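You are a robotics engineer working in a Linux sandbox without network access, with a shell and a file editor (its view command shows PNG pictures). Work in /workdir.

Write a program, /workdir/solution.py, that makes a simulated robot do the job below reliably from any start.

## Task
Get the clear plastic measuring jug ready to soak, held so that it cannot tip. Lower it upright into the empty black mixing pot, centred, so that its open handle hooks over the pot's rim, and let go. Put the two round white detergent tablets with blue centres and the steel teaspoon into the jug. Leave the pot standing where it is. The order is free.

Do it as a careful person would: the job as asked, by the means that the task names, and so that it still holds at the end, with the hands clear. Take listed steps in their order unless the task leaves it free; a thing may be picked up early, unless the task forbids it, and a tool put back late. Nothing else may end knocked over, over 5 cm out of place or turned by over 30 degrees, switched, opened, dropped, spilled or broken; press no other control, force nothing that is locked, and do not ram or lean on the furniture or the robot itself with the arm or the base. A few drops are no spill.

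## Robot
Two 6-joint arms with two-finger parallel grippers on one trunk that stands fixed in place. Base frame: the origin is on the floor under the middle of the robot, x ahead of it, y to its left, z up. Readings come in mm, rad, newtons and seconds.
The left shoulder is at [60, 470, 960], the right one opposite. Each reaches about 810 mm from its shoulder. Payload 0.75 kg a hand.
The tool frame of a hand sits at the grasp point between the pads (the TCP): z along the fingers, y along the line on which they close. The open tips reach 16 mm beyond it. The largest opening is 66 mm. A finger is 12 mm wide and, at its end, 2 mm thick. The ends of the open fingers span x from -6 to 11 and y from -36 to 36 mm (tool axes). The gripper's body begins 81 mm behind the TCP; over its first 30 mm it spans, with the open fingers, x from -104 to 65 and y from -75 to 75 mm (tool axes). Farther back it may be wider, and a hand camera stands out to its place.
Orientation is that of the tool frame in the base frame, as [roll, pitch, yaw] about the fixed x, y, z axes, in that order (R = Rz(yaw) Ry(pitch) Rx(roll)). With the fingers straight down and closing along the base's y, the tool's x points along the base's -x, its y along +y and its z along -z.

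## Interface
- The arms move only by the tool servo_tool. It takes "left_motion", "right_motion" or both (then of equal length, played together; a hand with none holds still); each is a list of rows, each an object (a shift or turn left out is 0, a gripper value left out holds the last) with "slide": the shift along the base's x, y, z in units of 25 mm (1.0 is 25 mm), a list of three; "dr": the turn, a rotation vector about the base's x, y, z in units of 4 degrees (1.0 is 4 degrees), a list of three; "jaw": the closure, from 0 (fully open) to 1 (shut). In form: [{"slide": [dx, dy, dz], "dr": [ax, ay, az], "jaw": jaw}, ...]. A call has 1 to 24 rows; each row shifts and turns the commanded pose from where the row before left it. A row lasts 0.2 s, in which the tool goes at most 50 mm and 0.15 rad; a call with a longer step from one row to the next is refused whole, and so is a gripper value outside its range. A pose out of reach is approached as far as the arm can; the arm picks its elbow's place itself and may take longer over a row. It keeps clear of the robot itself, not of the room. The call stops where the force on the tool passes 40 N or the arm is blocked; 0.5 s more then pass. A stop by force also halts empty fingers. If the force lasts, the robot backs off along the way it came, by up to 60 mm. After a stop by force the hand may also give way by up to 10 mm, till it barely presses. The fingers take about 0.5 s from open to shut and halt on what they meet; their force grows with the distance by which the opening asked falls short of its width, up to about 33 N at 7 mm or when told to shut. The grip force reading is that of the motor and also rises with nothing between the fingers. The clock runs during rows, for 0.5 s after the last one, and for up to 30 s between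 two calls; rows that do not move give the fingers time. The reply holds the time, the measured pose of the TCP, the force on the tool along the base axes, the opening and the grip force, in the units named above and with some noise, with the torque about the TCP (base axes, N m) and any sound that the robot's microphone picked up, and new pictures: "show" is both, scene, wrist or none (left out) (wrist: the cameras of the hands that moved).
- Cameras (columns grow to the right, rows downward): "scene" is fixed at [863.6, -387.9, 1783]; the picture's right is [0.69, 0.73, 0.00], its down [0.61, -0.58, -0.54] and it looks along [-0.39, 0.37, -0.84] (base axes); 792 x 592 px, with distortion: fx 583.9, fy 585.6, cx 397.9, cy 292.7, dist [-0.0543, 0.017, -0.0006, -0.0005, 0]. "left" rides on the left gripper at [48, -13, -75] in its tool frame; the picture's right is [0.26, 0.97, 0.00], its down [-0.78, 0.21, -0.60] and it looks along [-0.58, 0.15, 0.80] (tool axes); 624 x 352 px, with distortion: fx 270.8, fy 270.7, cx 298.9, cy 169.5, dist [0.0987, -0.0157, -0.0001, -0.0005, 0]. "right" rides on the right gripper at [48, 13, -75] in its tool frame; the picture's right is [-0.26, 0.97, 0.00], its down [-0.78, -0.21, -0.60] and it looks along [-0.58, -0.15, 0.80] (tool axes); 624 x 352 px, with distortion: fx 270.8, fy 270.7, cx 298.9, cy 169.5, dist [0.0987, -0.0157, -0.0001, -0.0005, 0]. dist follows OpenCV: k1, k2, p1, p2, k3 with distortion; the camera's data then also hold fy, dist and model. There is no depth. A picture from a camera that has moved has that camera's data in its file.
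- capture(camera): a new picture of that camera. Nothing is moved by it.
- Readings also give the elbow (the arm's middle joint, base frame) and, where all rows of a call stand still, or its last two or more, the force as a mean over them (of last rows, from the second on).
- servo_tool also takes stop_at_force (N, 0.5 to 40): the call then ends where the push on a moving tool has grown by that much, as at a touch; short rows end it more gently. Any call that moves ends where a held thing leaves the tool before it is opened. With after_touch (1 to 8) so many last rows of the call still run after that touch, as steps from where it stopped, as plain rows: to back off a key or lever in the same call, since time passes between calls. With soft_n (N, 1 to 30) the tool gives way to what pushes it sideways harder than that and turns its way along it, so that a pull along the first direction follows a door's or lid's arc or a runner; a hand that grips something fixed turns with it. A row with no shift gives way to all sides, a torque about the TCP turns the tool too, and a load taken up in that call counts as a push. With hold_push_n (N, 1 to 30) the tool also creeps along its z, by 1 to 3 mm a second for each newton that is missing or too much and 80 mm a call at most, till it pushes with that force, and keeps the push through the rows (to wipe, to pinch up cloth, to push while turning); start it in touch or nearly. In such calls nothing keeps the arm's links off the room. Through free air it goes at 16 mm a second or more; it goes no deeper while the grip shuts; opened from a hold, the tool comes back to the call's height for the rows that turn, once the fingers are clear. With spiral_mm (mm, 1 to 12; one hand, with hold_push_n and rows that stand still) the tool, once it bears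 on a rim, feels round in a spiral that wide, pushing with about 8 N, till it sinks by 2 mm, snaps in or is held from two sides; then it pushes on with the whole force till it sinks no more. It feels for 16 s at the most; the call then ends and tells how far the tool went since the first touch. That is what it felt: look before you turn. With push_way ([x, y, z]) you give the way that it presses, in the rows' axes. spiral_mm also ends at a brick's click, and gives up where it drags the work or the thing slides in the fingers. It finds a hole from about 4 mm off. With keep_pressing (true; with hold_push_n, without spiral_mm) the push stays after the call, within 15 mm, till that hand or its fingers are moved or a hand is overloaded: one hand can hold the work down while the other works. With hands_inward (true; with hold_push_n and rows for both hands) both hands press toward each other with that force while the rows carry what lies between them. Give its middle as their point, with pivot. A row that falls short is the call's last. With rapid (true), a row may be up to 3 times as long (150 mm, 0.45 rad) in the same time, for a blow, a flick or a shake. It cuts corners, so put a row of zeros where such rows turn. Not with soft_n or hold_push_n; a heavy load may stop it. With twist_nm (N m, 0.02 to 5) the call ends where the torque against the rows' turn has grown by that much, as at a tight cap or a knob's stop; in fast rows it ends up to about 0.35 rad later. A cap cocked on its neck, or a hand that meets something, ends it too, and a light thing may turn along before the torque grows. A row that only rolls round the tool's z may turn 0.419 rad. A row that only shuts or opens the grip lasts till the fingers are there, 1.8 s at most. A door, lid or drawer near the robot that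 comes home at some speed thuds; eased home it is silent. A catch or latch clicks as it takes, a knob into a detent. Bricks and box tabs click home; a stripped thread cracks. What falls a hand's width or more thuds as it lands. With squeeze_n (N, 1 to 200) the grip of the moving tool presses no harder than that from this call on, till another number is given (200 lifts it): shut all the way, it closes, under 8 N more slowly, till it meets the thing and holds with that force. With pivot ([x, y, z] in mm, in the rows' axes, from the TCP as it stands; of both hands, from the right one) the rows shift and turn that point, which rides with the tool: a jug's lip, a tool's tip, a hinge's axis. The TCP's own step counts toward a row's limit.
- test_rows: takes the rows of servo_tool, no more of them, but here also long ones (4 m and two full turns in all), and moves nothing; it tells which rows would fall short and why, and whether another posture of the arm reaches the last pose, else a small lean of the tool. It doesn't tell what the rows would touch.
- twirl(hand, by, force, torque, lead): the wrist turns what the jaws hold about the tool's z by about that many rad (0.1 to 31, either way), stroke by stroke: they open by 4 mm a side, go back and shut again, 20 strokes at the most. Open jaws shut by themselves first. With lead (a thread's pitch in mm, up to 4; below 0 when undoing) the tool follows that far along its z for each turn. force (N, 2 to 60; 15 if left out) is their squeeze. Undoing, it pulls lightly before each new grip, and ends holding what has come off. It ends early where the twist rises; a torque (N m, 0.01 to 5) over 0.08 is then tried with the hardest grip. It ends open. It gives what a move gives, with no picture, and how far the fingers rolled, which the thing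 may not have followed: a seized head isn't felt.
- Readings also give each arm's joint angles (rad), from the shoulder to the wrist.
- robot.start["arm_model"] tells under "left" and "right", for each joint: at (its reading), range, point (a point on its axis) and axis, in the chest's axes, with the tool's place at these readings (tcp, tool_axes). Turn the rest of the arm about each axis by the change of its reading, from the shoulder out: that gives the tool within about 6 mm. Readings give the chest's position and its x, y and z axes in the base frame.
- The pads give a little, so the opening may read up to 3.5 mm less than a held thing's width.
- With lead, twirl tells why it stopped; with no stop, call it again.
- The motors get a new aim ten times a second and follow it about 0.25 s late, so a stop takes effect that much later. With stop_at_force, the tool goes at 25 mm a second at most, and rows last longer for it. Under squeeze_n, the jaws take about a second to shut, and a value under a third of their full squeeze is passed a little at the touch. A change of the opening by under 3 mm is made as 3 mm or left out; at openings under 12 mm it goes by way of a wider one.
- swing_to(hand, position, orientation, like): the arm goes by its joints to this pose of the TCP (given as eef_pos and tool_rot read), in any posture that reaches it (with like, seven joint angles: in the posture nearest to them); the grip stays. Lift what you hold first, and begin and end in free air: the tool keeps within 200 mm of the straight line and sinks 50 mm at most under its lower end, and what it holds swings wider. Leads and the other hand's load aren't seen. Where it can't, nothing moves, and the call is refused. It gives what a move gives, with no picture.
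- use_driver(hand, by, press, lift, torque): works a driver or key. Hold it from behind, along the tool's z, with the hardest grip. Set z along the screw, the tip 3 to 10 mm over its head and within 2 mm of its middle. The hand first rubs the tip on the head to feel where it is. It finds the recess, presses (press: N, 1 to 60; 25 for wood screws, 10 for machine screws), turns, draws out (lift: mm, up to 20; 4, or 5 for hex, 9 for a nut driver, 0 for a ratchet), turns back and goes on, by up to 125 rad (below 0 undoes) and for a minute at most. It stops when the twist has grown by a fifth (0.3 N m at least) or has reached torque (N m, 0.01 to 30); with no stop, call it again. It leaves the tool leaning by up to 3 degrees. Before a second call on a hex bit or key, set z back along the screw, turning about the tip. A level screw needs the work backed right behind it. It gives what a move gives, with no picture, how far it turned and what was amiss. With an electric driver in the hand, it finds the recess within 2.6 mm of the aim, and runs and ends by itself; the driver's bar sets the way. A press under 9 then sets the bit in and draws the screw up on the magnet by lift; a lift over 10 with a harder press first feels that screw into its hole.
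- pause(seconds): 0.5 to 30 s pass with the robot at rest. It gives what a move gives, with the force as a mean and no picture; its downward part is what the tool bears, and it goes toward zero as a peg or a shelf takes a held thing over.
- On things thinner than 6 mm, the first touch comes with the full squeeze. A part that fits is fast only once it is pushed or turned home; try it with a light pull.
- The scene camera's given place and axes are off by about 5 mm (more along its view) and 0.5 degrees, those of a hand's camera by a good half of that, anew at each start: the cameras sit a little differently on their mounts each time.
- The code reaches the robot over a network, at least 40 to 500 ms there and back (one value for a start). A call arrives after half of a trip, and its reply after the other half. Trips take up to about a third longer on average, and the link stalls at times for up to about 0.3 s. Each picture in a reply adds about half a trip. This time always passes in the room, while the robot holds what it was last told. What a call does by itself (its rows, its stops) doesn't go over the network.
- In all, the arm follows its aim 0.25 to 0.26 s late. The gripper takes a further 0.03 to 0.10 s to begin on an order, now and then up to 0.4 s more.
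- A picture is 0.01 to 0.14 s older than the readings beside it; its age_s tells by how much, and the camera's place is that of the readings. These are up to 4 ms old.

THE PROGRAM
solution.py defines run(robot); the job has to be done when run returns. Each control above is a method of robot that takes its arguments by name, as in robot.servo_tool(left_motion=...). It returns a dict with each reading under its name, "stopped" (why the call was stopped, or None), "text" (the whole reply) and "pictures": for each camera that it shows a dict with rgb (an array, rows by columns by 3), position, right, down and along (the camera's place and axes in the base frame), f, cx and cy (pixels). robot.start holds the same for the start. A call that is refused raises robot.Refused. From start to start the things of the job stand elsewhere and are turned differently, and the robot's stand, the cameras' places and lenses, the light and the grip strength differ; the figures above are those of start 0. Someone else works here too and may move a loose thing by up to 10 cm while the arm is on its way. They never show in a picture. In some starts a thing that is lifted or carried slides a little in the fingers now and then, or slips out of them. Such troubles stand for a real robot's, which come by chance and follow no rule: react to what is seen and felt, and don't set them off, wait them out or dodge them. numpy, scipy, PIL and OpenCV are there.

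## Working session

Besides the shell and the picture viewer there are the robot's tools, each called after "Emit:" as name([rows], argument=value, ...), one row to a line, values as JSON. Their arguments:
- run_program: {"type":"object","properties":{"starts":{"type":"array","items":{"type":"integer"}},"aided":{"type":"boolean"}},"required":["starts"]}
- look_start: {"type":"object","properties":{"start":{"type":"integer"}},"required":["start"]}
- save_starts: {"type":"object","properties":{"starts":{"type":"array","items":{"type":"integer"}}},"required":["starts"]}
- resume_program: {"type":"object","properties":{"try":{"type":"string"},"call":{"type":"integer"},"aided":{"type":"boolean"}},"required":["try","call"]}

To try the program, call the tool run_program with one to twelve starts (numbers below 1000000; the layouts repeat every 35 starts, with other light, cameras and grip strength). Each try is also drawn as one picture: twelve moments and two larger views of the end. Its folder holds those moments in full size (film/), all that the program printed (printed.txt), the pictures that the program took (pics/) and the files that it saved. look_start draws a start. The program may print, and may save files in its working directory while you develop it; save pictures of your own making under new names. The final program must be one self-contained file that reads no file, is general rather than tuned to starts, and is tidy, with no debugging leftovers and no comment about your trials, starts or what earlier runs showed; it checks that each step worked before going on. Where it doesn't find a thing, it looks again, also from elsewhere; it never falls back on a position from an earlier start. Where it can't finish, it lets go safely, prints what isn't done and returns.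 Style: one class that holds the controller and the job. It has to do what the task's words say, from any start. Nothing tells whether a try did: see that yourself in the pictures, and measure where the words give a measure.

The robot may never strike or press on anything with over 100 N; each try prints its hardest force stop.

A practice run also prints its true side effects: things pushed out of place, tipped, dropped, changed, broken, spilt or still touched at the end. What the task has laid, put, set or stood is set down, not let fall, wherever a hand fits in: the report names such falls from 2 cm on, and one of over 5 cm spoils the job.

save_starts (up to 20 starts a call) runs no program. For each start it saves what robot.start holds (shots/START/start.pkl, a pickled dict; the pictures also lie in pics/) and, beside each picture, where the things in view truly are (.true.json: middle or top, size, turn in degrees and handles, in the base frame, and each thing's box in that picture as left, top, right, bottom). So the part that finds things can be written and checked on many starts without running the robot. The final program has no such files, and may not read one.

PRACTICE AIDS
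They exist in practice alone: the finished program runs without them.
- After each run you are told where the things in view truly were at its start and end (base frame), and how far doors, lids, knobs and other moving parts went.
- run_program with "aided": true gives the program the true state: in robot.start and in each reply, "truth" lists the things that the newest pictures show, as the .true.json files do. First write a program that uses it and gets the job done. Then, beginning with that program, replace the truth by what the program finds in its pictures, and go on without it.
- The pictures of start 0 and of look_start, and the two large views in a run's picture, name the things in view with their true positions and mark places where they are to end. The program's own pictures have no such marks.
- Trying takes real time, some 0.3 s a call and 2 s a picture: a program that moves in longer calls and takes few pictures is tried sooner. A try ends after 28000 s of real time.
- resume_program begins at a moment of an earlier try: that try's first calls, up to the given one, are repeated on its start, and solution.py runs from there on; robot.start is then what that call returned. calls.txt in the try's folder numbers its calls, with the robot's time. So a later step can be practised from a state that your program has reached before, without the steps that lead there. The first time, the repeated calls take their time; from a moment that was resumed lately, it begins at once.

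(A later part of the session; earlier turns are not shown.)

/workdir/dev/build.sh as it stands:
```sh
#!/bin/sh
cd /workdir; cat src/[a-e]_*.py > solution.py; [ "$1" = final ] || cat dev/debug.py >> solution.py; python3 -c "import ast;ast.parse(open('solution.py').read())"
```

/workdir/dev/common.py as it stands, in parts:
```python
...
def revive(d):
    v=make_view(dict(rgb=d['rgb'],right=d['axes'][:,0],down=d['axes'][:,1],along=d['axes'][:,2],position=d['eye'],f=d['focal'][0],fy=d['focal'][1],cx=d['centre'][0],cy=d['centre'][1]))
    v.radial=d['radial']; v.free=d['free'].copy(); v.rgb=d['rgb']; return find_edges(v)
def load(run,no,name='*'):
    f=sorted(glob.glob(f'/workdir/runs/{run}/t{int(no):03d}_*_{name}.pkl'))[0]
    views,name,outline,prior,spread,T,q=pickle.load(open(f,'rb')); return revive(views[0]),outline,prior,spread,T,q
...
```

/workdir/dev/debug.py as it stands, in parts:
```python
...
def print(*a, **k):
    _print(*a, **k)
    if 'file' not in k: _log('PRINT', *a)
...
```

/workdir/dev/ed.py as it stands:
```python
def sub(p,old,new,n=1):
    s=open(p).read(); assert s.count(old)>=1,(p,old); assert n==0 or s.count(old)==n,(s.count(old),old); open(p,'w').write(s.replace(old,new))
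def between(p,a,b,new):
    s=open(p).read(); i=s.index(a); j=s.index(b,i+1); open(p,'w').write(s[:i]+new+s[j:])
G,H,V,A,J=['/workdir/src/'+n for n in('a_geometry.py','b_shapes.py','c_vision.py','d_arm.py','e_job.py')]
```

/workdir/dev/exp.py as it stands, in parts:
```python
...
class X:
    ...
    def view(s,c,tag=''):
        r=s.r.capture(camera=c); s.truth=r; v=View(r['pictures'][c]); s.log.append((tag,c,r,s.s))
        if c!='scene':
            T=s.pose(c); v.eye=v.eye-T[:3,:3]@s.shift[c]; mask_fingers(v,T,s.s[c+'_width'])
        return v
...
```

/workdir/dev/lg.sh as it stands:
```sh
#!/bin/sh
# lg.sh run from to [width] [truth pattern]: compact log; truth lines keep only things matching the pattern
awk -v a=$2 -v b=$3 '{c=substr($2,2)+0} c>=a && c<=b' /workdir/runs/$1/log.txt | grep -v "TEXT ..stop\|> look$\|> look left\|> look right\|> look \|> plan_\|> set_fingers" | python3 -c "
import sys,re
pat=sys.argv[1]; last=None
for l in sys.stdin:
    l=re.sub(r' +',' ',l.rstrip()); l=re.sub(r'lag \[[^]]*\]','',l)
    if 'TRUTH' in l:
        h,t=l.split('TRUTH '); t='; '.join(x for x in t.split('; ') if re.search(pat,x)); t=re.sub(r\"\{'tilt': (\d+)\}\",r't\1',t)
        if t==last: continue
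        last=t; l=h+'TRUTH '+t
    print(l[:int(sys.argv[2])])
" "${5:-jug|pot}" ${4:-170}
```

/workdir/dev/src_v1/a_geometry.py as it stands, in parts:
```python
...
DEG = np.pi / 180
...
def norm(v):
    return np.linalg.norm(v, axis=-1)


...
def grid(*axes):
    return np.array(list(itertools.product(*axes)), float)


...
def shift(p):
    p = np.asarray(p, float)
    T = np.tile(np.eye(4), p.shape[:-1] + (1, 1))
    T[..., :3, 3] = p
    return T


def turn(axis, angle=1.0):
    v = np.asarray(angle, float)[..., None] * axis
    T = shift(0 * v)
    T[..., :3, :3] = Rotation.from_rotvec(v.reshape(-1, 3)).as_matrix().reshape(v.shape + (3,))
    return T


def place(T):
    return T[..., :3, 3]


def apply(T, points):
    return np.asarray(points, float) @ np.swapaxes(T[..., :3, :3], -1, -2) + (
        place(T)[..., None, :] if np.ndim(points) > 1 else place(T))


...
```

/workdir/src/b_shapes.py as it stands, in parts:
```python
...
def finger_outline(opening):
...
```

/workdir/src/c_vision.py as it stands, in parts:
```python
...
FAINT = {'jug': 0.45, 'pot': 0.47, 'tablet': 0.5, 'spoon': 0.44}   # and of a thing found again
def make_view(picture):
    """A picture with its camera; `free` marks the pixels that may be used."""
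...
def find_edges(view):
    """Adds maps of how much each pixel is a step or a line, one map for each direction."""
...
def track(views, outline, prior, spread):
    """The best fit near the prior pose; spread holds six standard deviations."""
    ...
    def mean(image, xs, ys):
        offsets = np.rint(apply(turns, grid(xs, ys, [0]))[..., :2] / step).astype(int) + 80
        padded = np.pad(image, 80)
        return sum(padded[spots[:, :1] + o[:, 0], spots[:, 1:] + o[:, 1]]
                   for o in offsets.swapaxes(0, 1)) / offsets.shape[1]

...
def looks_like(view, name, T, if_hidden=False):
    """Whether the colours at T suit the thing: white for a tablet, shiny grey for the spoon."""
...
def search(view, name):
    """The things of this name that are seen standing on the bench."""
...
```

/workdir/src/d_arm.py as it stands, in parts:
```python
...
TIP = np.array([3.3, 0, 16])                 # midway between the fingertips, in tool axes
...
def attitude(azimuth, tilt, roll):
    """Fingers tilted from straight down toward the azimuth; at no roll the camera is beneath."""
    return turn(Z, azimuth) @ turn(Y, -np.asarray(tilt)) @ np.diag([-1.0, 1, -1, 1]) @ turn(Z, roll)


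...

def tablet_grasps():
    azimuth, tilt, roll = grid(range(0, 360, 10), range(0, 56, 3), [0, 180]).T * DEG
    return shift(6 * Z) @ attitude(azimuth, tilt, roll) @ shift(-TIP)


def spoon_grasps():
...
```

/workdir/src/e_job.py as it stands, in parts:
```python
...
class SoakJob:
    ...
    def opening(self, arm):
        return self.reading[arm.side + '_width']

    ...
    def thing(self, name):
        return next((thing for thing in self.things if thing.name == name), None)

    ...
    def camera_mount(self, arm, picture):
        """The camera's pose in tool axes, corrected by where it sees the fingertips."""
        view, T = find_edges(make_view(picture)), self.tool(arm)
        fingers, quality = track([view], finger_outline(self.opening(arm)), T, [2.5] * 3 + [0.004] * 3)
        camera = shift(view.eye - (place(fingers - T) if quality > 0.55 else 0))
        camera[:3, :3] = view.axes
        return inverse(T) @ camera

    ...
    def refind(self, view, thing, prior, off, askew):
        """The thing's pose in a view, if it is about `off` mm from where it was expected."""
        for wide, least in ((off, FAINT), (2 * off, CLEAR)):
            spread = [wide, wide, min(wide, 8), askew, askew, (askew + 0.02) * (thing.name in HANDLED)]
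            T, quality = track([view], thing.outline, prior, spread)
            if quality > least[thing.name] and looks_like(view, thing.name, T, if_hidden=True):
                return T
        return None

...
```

View /tmp/t.png

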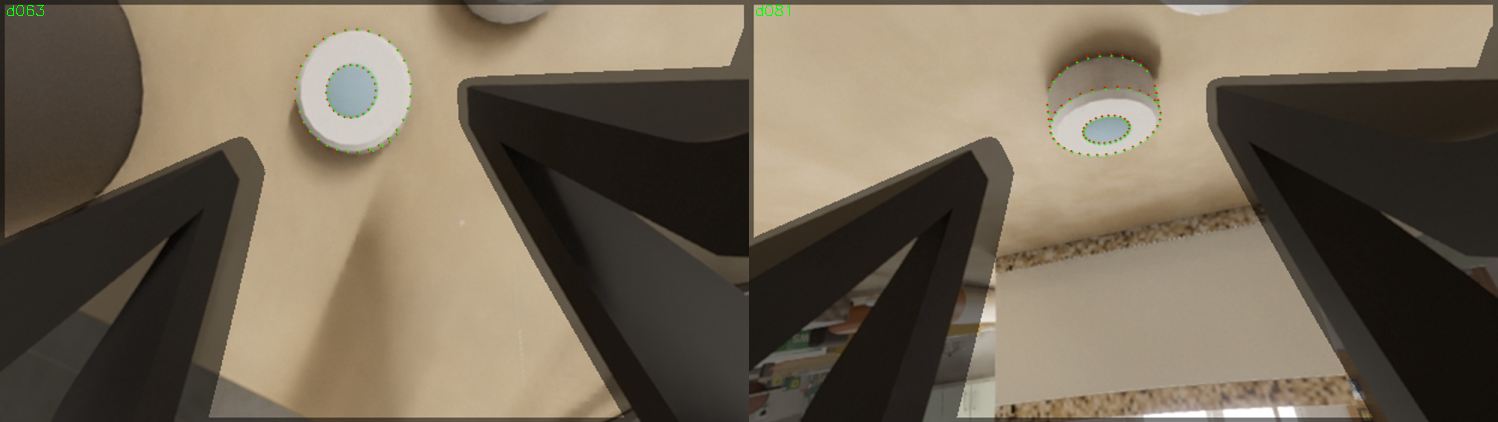

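```bash
cd /workdir; head -4 runs/020_start66/log.txt | cut -c1-170; grep -h "track o[0-9]* d000" runs/0{19,20}_*/log.txt | grep " c0 " | awk '{print $6, $14,$15,$16,$17,$18}' | paste - - | cut -c1-120; sed -n 62,68p runs/020_start66/calls.txt | cut -c1-200
```

```text
   0.0 c0   track o52 d000 q=0.82 [259.8 127.5 1194.4 | 179.6 -0.1 -179.9] moved [-1.5  0.7  2.9] [-0.1 -0.   0.1]
   0.0 c0   track o52 d000 q=0.58 [295.4 -469.5 1157.9 | 179.8 -0.4 179.4] moved [-5.   0.6 -0.3] [ 0.2  0.  -0.4]
   0.0 c0   > survey {}
   0.0 c0     > travel left [300.0 470.1 1159.9 | 180.0 0.0 180.0]
q=0.81 moved [ 4.4 0.3 -3.1]	q=0.77 moved [ 3. 0.4 -5.6]
q=0.78 moved [-1.2 0.2 -1.3] [	q=0.83 moved [-4.1 -1.4 2. ]
q=0.82 moved [ 1.4 2.5 -1.1]	q=0.83 moved [-3.2 -2.6 3.8] [-0.1
q=0.83 moved [ 0.9 2.9 -5.2]	q=0.81 moved [-0.9 0.5 -4. ]
q=0.81 moved [ 0.5 -0.1 -1.1]	q=0.78 moved [ 5.4 0.6 -4.8]
q=0.84 moved [-0.9 -0.1 -1.8] [-0.1	q=0.77 moved [ 2.1 1.8 -5.
q=0.85 moved [-3.7 -1.3 2.2] [	q=0.83 moved [0.4 2.5 2.1] [
q=0.85 moved [1.1 2.3 0.7] [-0.	q=0.83 moved [ 3.9 0.9 -1.9]
q=0.85 moved [ 5. 4.3 -1.7]	q=0.77 moved [-2.7 -2.9 2.2] [-0.1
q=0.81 moved [-2.1 -1.9 2.4] [-0.	q=0.81 moved [-1.1 -2.4 -0.4] [
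q=0.84 moved [ 4.3 -2.5 0.	q=0.72 moved [-0. 2.4 -1.1] [
q=0.85 moved [-2.7 1.6 1.6] [-0.1	q=0.80 moved [-2.2 0.6 2.1] [-0.
q=0.84 moved [-0.3 -0.3 -3.6] [-0.	q=0.79 moved [ 2. 3.6 -1.8]
q=0.77 moved [-3.3 0. 1. ]	q=0.76 moved [ 2.2 -2.5 -2.7]
q=0.85 moved [ 5.2 0.1 -3.4]	q=0.83 moved [ 0.5 1.6 -2.2]
q=0.84 moved [-0.7 -5.4 1.8] [	q=0.79 moved [ 1.1 -3.5 2.
q=0.84 moved [-0.8 -2.4 4.5] [	q=0.82 moved [-0.4 0.9 -0.5] [-0.1
q=0.85 moved [-0.6 0.2 0.6] [-0.	q=0.80 moved [-3.4 -0.1 0.5] [-0.
q=0.85 moved [ 3. -1.5 -2.4]	q=0.84 moved [-1.8 1.1 -0.9] [-0.1
q=0.82 moved [-1.2 2.1 -1.7] [	q=0.81 moved [ 1. -0.5 -1.5]
q=0.82 moved [ 0.1 0.6 -1.4]	q=0.84 moved [0.9 1.8 1.9] [
q=0.82 moved [-1.5 0.7 2.9] [-0.1	q=0.58 moved [-5. 0.6 -0.3] [
q=0.85 moved [ 2.1 1.9 -0.7]	q=0.82 moved [-2. 3.3 1.5] [
q=0.80 moved [-4.7 -0.3 0.3] [	q=0.79 moved [-1.9 2.3 1.3] [
62 104.5 s servo_tool
63 104.7 s capture
64 106.2 s servo_tool
65 108.3 s servo_tool
66 111.3 s servo_tool
67 113.4 s servo_tool
68 115.7 s servo_tool
```

View /workdir/runs/020_start66/d000.jpg

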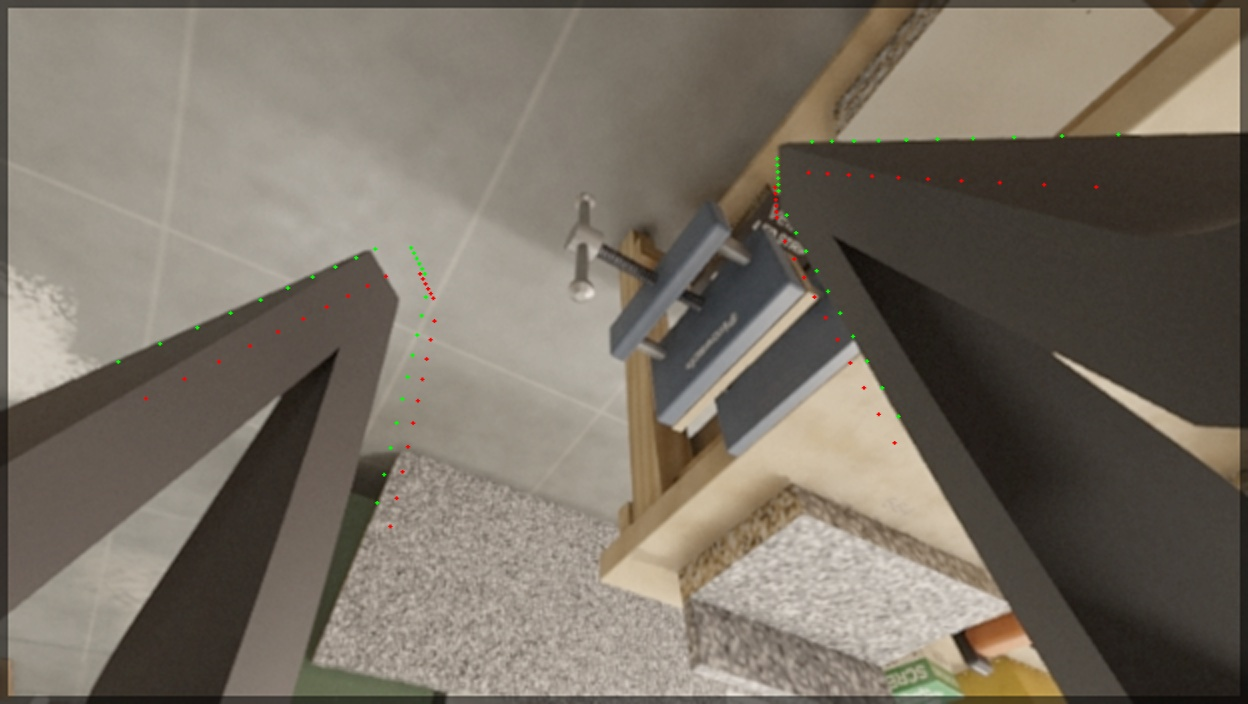

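```bash
cd /workdir; cat dev/common.py | head -50; cat > dev/tfinger.py <<'E'
import sys, glob, json, os, pickle
sys.path.insert(0, '/workdir/dev')
import numpy as np, cv2
from PIL import Image
src = ''.join(open(f).read() for f in sorted(glob.glob('/workdir/src/[a-e]_*.py')))
exec(src)
np.set_printoptions(precision=1, suppress=True)
seen = set(); rows = []
for d in sorted(glob.glob('/workdir/runs/0*_start*')) + sorted(glob.glob('/workdir/shots/*')):
    s = d.split('start')[-1].split('/')[-1]
    if s in seen or not os.path.exists(d + '/pics/000_left.json'): continue
    j = json.load(open(d + '/pics/000_left.json'))
    if not seen: print(j.keys())
    seen.add(s)
print(len(seen))
E
python3 dev/tfinger.py; cat runs/020_start66/pics/000_right.json | head -40; ls shots/3 shots/3/pics runs/020_start66/*.pkl | head -20
```

```text
import sys,re,glob,pickle,time,json
exec(''.join(open(f).read() for f in sorted(glob.glob('/workdir/src/[a-e]_*.py'))))
np.set_printoptions(precision=1,suppress=True,linewidth=200)
def nums(s): return [float(x) for x in re.findall(r'-?\d+\.?\d*',s)]
def P(s):
    v=nums(s); T=shift(v[:3]); T[:3,:3]=Rotation.from_euler('xyz',v[3:6],degrees=True).as_matrix(); return T
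def S(T):
    r = Rotation.from_matrix(T[:3, :3]).as_euler('xyz', degrees=True)
    return f'[{T[0,3]:.1f} {T[1,3]:.1f} {T[2,3]:.1f} | {r[0]:.1f} {r[1]:.1f} {r[2]:.1f}]'
def revive(d):
    v=make_view(dict(rgb=d['rgb'],right=d['axes'][:,0],down=d['axes'][:,1],along=d['axes'][:,2],position=d['eye'],f=d['focal'][0],fy=d['focal'][1],cx=d['centre'][0],cy=d['centre'][1]))
    v.radial=d['radial']; v.free=d['free'].copy(); v.rgb=d['rgb']; return find_edges(v)
def load(run,no,name='*'):
    f=sorted(glob.glob(f'/workdir/runs/{run}/t{int(no):03d}_*_{name}.pkl'))[0]
    views,name,outline,prior,spread,T,q=pickle.load(open(f,'rb')); return revive(views[0]),outline,prior,spread,T,q
def draw(v,items,path,k=2):
    im = (255 * (v.rgb[..., ::-1] / 255.) ** 0.7).astype(np.uint8); im[v.free == 0] //= 2
    im = cv2.resize(im, None, fx=k, fy=k, interpolation=cv2.INTER_CUBIC)
    for outline,T,col in items:
        p, _, _, w = trace(v, outline, T)
        for a, b in project(v, p[w > 0]):
            if abs(a) < 4000 and abs(b) < 4000: cv2.circle(im, (int((a + .5) * k * 16 - 8), int((b + .5) * k * 16 - 8)), 22, col, -1, cv2.LINE_AA, 4)
    cv2.imwrite(path,im)
dict_keys(['position', 'right', 'down', 'along', 'f', 'cx', 'cy', 'fy', 'dist', 'model', 'age_s'])
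63
{"position": [253.1, -457.0, 1233.0], "right": [0.2578, 0.9662, -0.0014], "down": [0.7784, -0.2068, 0.5928], "along": [0.5725, -0.1539, -0.8054], "f": 270.8, "cx": 298.9, "cy": 169.5, "fy": 270.7, "dist": [0.0987, -0.0157, -0.0001, -0.0005, 0], "model": "radial", "age_s": 0.029}runs/020_start66/t000_1_o52.pkl
runs/020_start66/t000_2_o52.pkl
runs/020_start66/t005_3_jug.pkl
runs/020_start66/t007_4_jug.pkl
runs/020_start66/t009_5_jug.pkl
runs/020_start66/t017_6_pot.pkl
runs/020_start66/t017_8_o138.pkl
runs/020_start66/t017_9_o138.pkl
runs/020_start66/t018_7_pot.pkl
runs/020_start66/t022_10_pot.pkl
runs/020_start66/t022_12_o138.pkl
runs/020_start66/t022_13_o138.pkl
runs/020_start66/t023_11_pot.pkl
runs/020_start66/t025_14_pot.pkl
runs/020_start66/t025_16_o106.pkl
runs/020_start66/t025_17_o106.pkl
runs/020_start66/t026_15_pot.pkl
runs/020_start66/t028_18_pot.pkl
runs/020_start66/t028_20_o106.pkl
runs/020_start66/t028_21_o106.pkl
```

```bash
cd /workdir; ls shots/3; cat > dev/tfinger.py <<'E'
exec(open('/workdir/dev/common.py').read())
import os
items = []
seen=set()
for f in sorted(glob.glob('/workdir/runs/0*_start*/t000_[12]_o52.pkl')):
    s=(f.split('start')[1].split('/')[0], f.split('t000_')[1][0])
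    if s in seen: continue
    seen.add(s)
    views,name,outline,prior,spread,T,q=pickle.load(open(f,'rb'))
    items.append((s, revive(views[0]), outline, prior))
for f in sorted(glob.glob('/workdir/shots/*/start.pkl')):
    st=pickle.load(open(f,'rb')); n=f.split('/')[-2]
    for k,side in (('1','left'),('2','right')):
        if (n,k) in seen: continue
        r,p,y=st[side+'_tool_rot']; T=shift(st[side+'_eef_pos'])@turn(Z,y)@turn(Y,p)@turn(X,r)
        items.append(((n,k), find_edges(make_view(st['pictures'][side])), finger_outline(st[side+'_width']), T))
print(len(items))
res=[]
for s,v,o,prior in items:
    out=[]
    for sp in (2.5,4.5):
        T,q=track([v],o,prior,[sp]*3+[0.004]*3)
        out.append((q, v.axes.T@place(T-prior)))
    res.append(np.r_[out[0][0],out[0][1],out[1][0],out[1][1]])
    if min(out[0][0],out[1][0])<0.74 or norm(out[0][1]-out[1][1])>1.0: print(s,'%.2f'%out[0][0],out[0][1],'%.2f'%out[1][0],out[1][1])
res=np.array(res); np.set_printoptions(precision=2); print(res.mean(0),res.std(0),np.abs(res).max(0),res.min(0),sep='\n')
E
OMP_NUM_THREADS=1 python3 dev/tfinger.py
```

```text
pics
start.pkl
126
('53', '2') 0.72 [ 2.3 -1.2  0.5] 0.72 [ 2.3 -1.2  0.6]
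('66', '2') 0.58 [-0.7 -4.2 -2.7] 0.79 [ -3.2  -0.6 -11.4]
('9', '1') 0.72 [ 1.8 -0.4  2. ] 0.85 [ 3.9 -2.2  8.7]
[ 0.81  0.14 -0.15  0.06  0.82  0.14 -0.14  0.06]
[0.04 1.94 1.62 2.97 0.03 1.99 1.6  3.3 ]
[ 0.86  5.02  4.18  7.56  0.86  5.03  4.03 11.37]
[  0.58  -5.02  -4.18  -7.56   0.72  -5.03  -3.54 -11.37]
```

```bash
cd /workdir; python3 - <<'E'
s=open('dev/tfinger.py').read()
s=s[:s.index('res=[]')]+'''
rng=np.random.default_rng(1); bad={4.5:0,7:0,'best':0}
for s,v,o,prior in items[::2]:
    T0,q0=track([v],o,prior,[4.5]*3+[0.004]*3)
    d=v.axes@(rng.normal(size=3)*[4,4,8]); p=shift(place(T0)+d-place(prior))@prior
    r={sp:track([v],o,p,[sp]*3+[0.004]*3) for sp in (4.5,7)}; r['best']=max(r.values(),key=lambda x:x[1])
    for k,(T,q) in r.items():
        if norm(place(T-T0))>1.2: bad[k]+=1; print(s,k,'%.2f %.2f'%(q,q0),v.axes.T@d,v.axes.T@place(T-T0))
print(bad)
'''
open('dev/tfinger2.py','w').write(s)
E
OMP_NUM_THREADS=1 python3 dev/tfinger2.py
```

```text
126
('64', '1') 4.5 0.71 0.82 [ -1.    4.2 -18. ] [-2.4  2.1 -7.9]
('17', '1') 4.5 0.64 0.76 [  6.1  -6.1 -19.7] [  1.1   6.4 -19.5]
('17', '1') 7 0.64 0.76 [  6.1  -6.1 -19.7] [  1.1   6.4 -19.5]
('17', '1') best 0.64 0.76 [  6.1  -6.1 -19.7] [  1.1   6.4 -19.5]
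('31', '1') 4.5 0.65 0.82 [ -4.7   0.6 -17.1] [  1.1   7.  -19.4]
{4.5: 3, 7: 1, 'best': 1}
```

```bash
cd /workdir; python3 - <<'E'
import sys; sys.path.insert(0,'dev')
from ed import *
sub(J,"""        fingers, quality = track([view], finger_outline(self.opening(arm)), T, [2.5] * 3 + [0.004] * 3)
        camera = shift(view.eye - (place(fingers - T) if quality > 0.55 else 0))""","""        spread = [7] * 3 + [0.004] * 3
        fingers, quality = track([view], finger_outline(self.opening(arm)), T, spread)
        camera = shift(view.eye - (place(fingers - T) if quality > 0.65 else 0))""")
sub(A,"""def tablet_grasps():
    azimuth, tilt, roll = grid(range(0, 360, 10), range(0, 56, 3), [0, 180]).T * DEG
    return shift(6 * Z) @ attitude(azimuth, tilt, roll) @ shift(-TIP)""",'''def tablet_grasps():
    """Tool poses that take a tablet by its sides; tilted fingers reach a little past its middle."""
    azimuth, tilt, roll = grid(range(0, 360, 10), range(0, 56, 3), [0, 180]).T * DEG
    tip = np.outer(5 * np.sin(tilt), X) + 6 * Z
    return turn(Z, azimuth) @ shift(tip) @ attitude(0, tilt, roll) @ shift(-TIP)''')
E
sh dev/lg.sh 020_start62 0 40 170 | head -90
```

```text
 0.0 c0 track o52 d000 q=0.85 [303.9 468.8 1186.9 | 179.9 -0.4 179.9] moved [ 3. -1.5 -2.4] [ 0. -0. -0.1]
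 0.0 c0 track o52 d000 q=0.84 [257.7 -128.8 1190.7 | -179.3 -0.3 -179.9] moved [-1.8 1.1 -0.9] [-0.1 -0. 0.1]
 0.0 c0 > survey {}
 0.0 c0 > travel right [299.8 -469.9 1159.9 | 180.0 0.0 180.0]
 4.1 c1 at [-0.6 -1.9 8.4] [ 1. -0.8 -0. ]  F [ 9.1 0.7 10.5] w 66.0
 4.1 c2 TRUTH jug [589. 48. 932.] yaw -142.0 t0; pot [377. -86. 927.] yaw 51.0 t0
 4.1 c2 pot [374.0 -85.4 860.3 | 0.0 0.0 0.0]
 4.1 c2 jug [593.3 61.7 857.8 | 0.0 0.0 -142.7]
 4.1 c2 tablet [640.1 -158.3 859.7 | 0.0 0.0 0.0]
 4.1 c2 tablet [537.6 -105.9 859.9 | 0.0 0.0 0.0]
 4.1 c2 spoon [589.5 -269.1 859.7 | 0.0 0.0 139.6]
 4.1 c2 seat False
 4.1 c2 > seat_jug
 4.1 c2 > size_up left jug [44.5 -35.0 138.1 | -173.0 -56.8 42.2]
 4.1 c2 > go_and_look left 300 [536.7 62.5 995.9 | -173.0 -56.8 -100.5]
 7.4 c3 width 66.0 grip 0.0
 7.4 c3 > travel left [524.9 106.6 1104.5 | -151.0 -40.1 -110.4]
 11.5 c4 at [-0.2 -0.3 -3.5] [ 1.2 0.3 -0. ]  F [-18.1 11.2 -7.4] w 66.0
 11.5 c5 track jug d005 q=0.75 [606.7 65.4 853.9 | -0.8 4.1 -142.3] moved [13.4 3.7 -3.9] [ 3.1 -2.8 0.4]
 11.5 c5 > close_in left jug [50.8 -25.0 138.1 | -173.0 -56.8 54.2] 75 30
 11.5 c5 > travel left [531.3 106.2 1031.8 | -168.2 -53.7 -92.1]
 14.0 c6 at [1.1 0.6 0.6] [0.4 0. 0.4]  F [ 2.7 -1.4 6.2] w 66.0
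 14.0 c7 TRUTH jug [542. 11. 932.] yaw -141.0 t0; pot [377. -86. 927.] yaw 51.0 t0
 14.0 c7 track jug d007 q=0.20 [606.7 58.3 862.0 | -0.5 3.5 -141.0] moved [ 0. -7. 8.1] [-0.6 0.3 1.2]
 14.0 c7 track jug d007 q=0.65 [551.4 25.0 848.3 | -1.3 4.0 -143.0] moved [-55.2 -40.4 -5.7] [ 0.3 0.4 -0.7]
 14.0 c7 > glide left [485.1 29.9 1000.5 | -168.8 -53.3 -92.3] 12 2.5
 17.4 c8 at [ 0.2 1.6 -0.8] [0.1 0.5 0.4]  F [ 3.3 -0.4 6.2] w 66.0
 17.4 c9 track jug d009 q=0.71 [549.6 18.8 852.7 | -1.2 4.1 -142.6] moved [-1.9 -6.2 4.5] [-0.1 -0.1 0.3]
 17.4 c9 > glide left [483.0 23.4 1004.9 | -168.7 -53.4 -92.0] 12 2.5
 20.2 c11 at [-0.8 -1.3 0.9] [-0. -0. -0.4]  F [-15.4 10.4 -1. ] w 66.0
 20.2 c12 track jug d012 q=0.74 [550.7 18.4 853.0 | -1.1 4.1 -142.6] moved [ 1.1 -0.4 0.2] [-0. -0.1 0. ]
 22.2 c13 width 39.9 grip 0.0
 22.2 c13 > glide left [489.0 -0.7 987.5 | -168.5 -53.4 -92.1] 6 2
 25.9 c16 at [0.3 0.4 1.9] [-0. -0.5 -0.4]  F [ 1.7 -0.4 7.3] w 40.5
 25.9 c16 > grip left jug [50.2 -25.1 139.9 | -172.1 -56.8 53.0]
 27.1 c17 width 9.9 grip 22.8
 33.5 c19 > post_watcher right pot
 34.7 c20 width 66.0 grip 0.0
 34.7 c20 > travel right [222.7 -283.8 1150.6 | -180.0 16.0 -113.5]
 37.8 c21 at [-2.8 -3.4 3.6] [0.5 0.5 0.2]  F [6.6 5.1 9.1] w 66.0
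 37.8 c21 > lower_jug left
 37.8 c21 > jug_from_pot [49.8 48.7 144.7 | -3.1 3.9 -153.5] 15
 37.8 c22 TRUTH jug [ 358. -104. 1077.] yaw -154.0 t4; pot [377. -86. 927.] yaw 51.0 t0
 37.8 c22 track pot d022 q=0.64 [373.8 -84.8 858.6 | 0.0 0.0 0.0] moved [-0.2 0.5 -1.7] [ 0. 0. -0.]
 37.8 c23 track pot d023 q=0.76 [392.6 -92.7 857.6 | -0.7 -1.4 0.0] moved [18.6 -7.3 -2.7] [-0.7 -1.4 0. ]
 37.8 c23 track o138 d022 q=0.34 [23.1 20.3 135.7 | 0.6 -1.9 -152.5] moved [-26.7 -28.4 -9. ] [-5.9 3.5 0.9]
 37.8 c23 track o138 d022 q=0.34 [23.2 20.4 135.6 | 0.5 -1.9 -152.3] moved [-26.6 -28.3 -9.2] [-5.9 3.5 1.1]
 37.8 c23 PRINT Trouble: the jug is not seen over the pot
 37.8 c23 > make_safe
 37.8 c23 > rise right 70
 42.4 c24 > travel right [299.8 -469.9 1159.9 | 180.0 0.0 180.0]
 45.4 c25 at [ 0.5 -2.4 -1.1] [-0.8 -0.1 0.1]  F [1.4 1.4 7. ] w 66.0
 45.4 c25 > put_back left
 51.9 c27 > glide left [488.5 -0.1 1003.7 | -168.1 -53.4 -92.9] 8 4
 54.4 c29 at [ 0.1 -0.4 -3.3] [0.2 0.4 0.1]  F [ 17.3 -14.3 -2.5] w 7.2
 54.4 c29 > feel_down left [488.5 -0.1 989.7 | -168.1 -53.4 -92.9] 10 -2 4
 59.5 c35 at [-1.1 0.2 5.1] [-0.3 -0.1 -0.2]  F [-4.1 1.1 -1.1] w 7.2
 59.5 c35 > let_go left
 60.7 c36 width 22.2 grip 0.1
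 60.7 c36 > rise left 70
 63.0 c37 > travel left [300.0 470.1 1159.9 | 180.0 0.0 180.0]
 67.6 c38 at [-6. -4.4 6.9] [-2. -2. -1.9]  F [12.1 -1.4 8.6] w 22.2
 67.6 c38 > survey {}
 67.6 c39 TRUTH jug [543. -3. 932.] yaw -143.0 t0; pot [377. -86. 927.] yaw 51.0 t0
 67.6 c39 track o106 d039 q=0.34 [375.6 -83.8 892.3 | 0.6 0.2 -103.1] moved [2.4 5.5 5. ] [ 0.1 -0.7 -1.1]
 67.6 c39 track o106 d039 q=0.36 [381.9 -83.3 893.5 | 3.3 2.1 -103.3] moved [8.7 6. 3.2] [ 1.4 -3.7 -1.3]
 67.6 c39 track o106 d039 q=0.34 [388.0 -87.7 903.8 | 3.4 1.8 -103.4] moved [ 14.8 1.6 -11.5] [ 1. -3.7 -1.4]
 67.6 c39 track o106 d039 q=0.29 [372.6 -89.0 946.2 | -0.9 1.0 -91.9] moved [-1.4 0.4 0.9] [ 1. 0.8 -1.9]
 67.6 c39 pot [374.0 -85.4 860.3 | 0.0 0.0 0.0]
 67.6 c39 jug [548.6 10.1 858.9 | 0.0 0.0 -143.5]
 67.6 c39 tablet [640.1 -158.3 859.7 | 0.0 0.0 0.0]
 67.6 c39 tablet [537.5 -105.9 859.9 | 0.0 0.0 0.0]
 67.6 c39 spoon [589.5 -269.1 859.7 | 0.0 0.0 139.6]
 67.6 c39 seat False
 67.6 c39 > seat_jug
 67.6 c39 > size_up left jug [44.5 -35.0 138.1 | -173.0 -56.8 42.2]
 67.6 c39 > go_and_look left 300 [492.0 11.8 997.0 | -173.0 -56.8 -101.3]
 71.9 c40 width 66.0 grip 0.0
 71.9 c40 > travel left [486.5 59.9 1105.6 | -151.0 -40.1 -116.3]
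```

```bash
cd /workdir; cat > dev/moved.py <<'E'
exec(open('/workdir/dev/common.py').read())
from collections import defaultdict
D=defaultdict(list)
for f in glob.glob('/workdir/runs/%s_start*/t*_*.pkl'%sys.argv[1]):
    if not re.search('(jug|pot|tablet|spoon).pkl',f): continue
    views,name,outline,prior,spread,T,q=pickle.load(open(f,'rb'))
    if q>FAINT[name]:
        mid=outline[:,:3].mean(0)
        D[name,spread[0]].append((round(float(norm(apply(T,mid)-apply(prior,mid))),1),round(float(norm(place(T-prior))),1),f.split('/')[-2][4:]+'/'+f.split('/')[-1][:4]))
for k in sorted(D): print(k,len(D[k]),sorted(D[k])[::-1][:4])
E
python3 dev/moved.py '0[12][0789]'
```

```text
('jug', 3) 33 [(7.9, 7.9, 'start62/t009'), (4.8, 4.2, 'start50/t008'), (4.2, 4.3, 'start62/t049'), (4.1, 4.9, 'start52/t009')]
('jug', 7) 30 [(11.9, 11.1, 'start22/t006'), (10.6, 11.4, 'start52/t007'), (10.6, 11.1, 'start62/t044'), (9.7, 10.0, 'start50/t006')]
('jug', 14) 32 [(68.6, 68.7, 'start62/t007'), (23.5, 29.4, 'start50/t004'), (23.1, 27.3, 'start51/t004'), (19.8, 25.8, 'start41/t005')]
('pot', 4) 430 [(17.1, 17.0, 'start19/t182'), (11.3, 11.4, 'start19/t181'), (10.1, 10.1, 'start45/t077'), (9.9, 9.8, 'start45/t078')]
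('pot', 15) 64 [(31.8, 37.6, 'start63/t019'), (31.6, 36.9, 'start56/t019'), (28.5, 32.3, 'start69/t020'), (28.1, 33.8, 'start61/t019')]
('spoon', 3) 73 [(4.3, 4.5, 'start38/t144'), (3.9, 4.8, 'start67/t128'), (3.6, 3.5, 'start54/t113'), (3.5, 3.5, 'start69/t107')]
('spoon', 7) 35 [(13.9, 13.9, 'start33/t121'), (13.8, 13.7, 'start38/t128'), (13.3, 13.4, 'start63/t114'), (12.5, 12.5, 'start42/t116')]
('spoon', 14) 36 [(20.7, 20.4, 'start69/t103'), (16.8, 16.8, 'start51/t107'), (16.4, 16.4, 'start54/t107'), (15.5, 15.6, 'start38/t126')]
('tablet', 3) 190 [(3.9, 3.8, 'start47/t075'), (3.5, 3.4, 'start69/t063'), (3.3, 3.3, 'start56/t085'), (3.2, 3.2, 'start58/t082')]
('tablet', 7) 72 [(10.9, 10.7, 'start30/t080'), (10.7, 10.6, 'start69/t083'), (10.7, 10.6, 'start61/t090'), (10.3, 10.1, 'start56/t082')]
('tablet', 14) 75 [(28.7, 28.5, 'start54/t148'), (22.2, 22.1, 'start19/t085'), (20.5, 20.3, 'start61/t088'), (16.0, 15.9, 'start63/t086')]
```

```bash
cd /workdir; python3 - <<'E'
import sys; sys.path.insert(0,'dev')
from ed import *
sub(J,"""            if quality > least[thing.name] and looks_like(view, thing.name, T, if_hidden=True):
                return T
""","""            if (quality > least[thing.name] and norm(place(T - prior)) < 10 + 2.5 * off
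                    and looks_like(view, thing.name, T, if_hidden=True)):
                return T
""")
E
sh dev/build.sh
```

```text
(no output)
```

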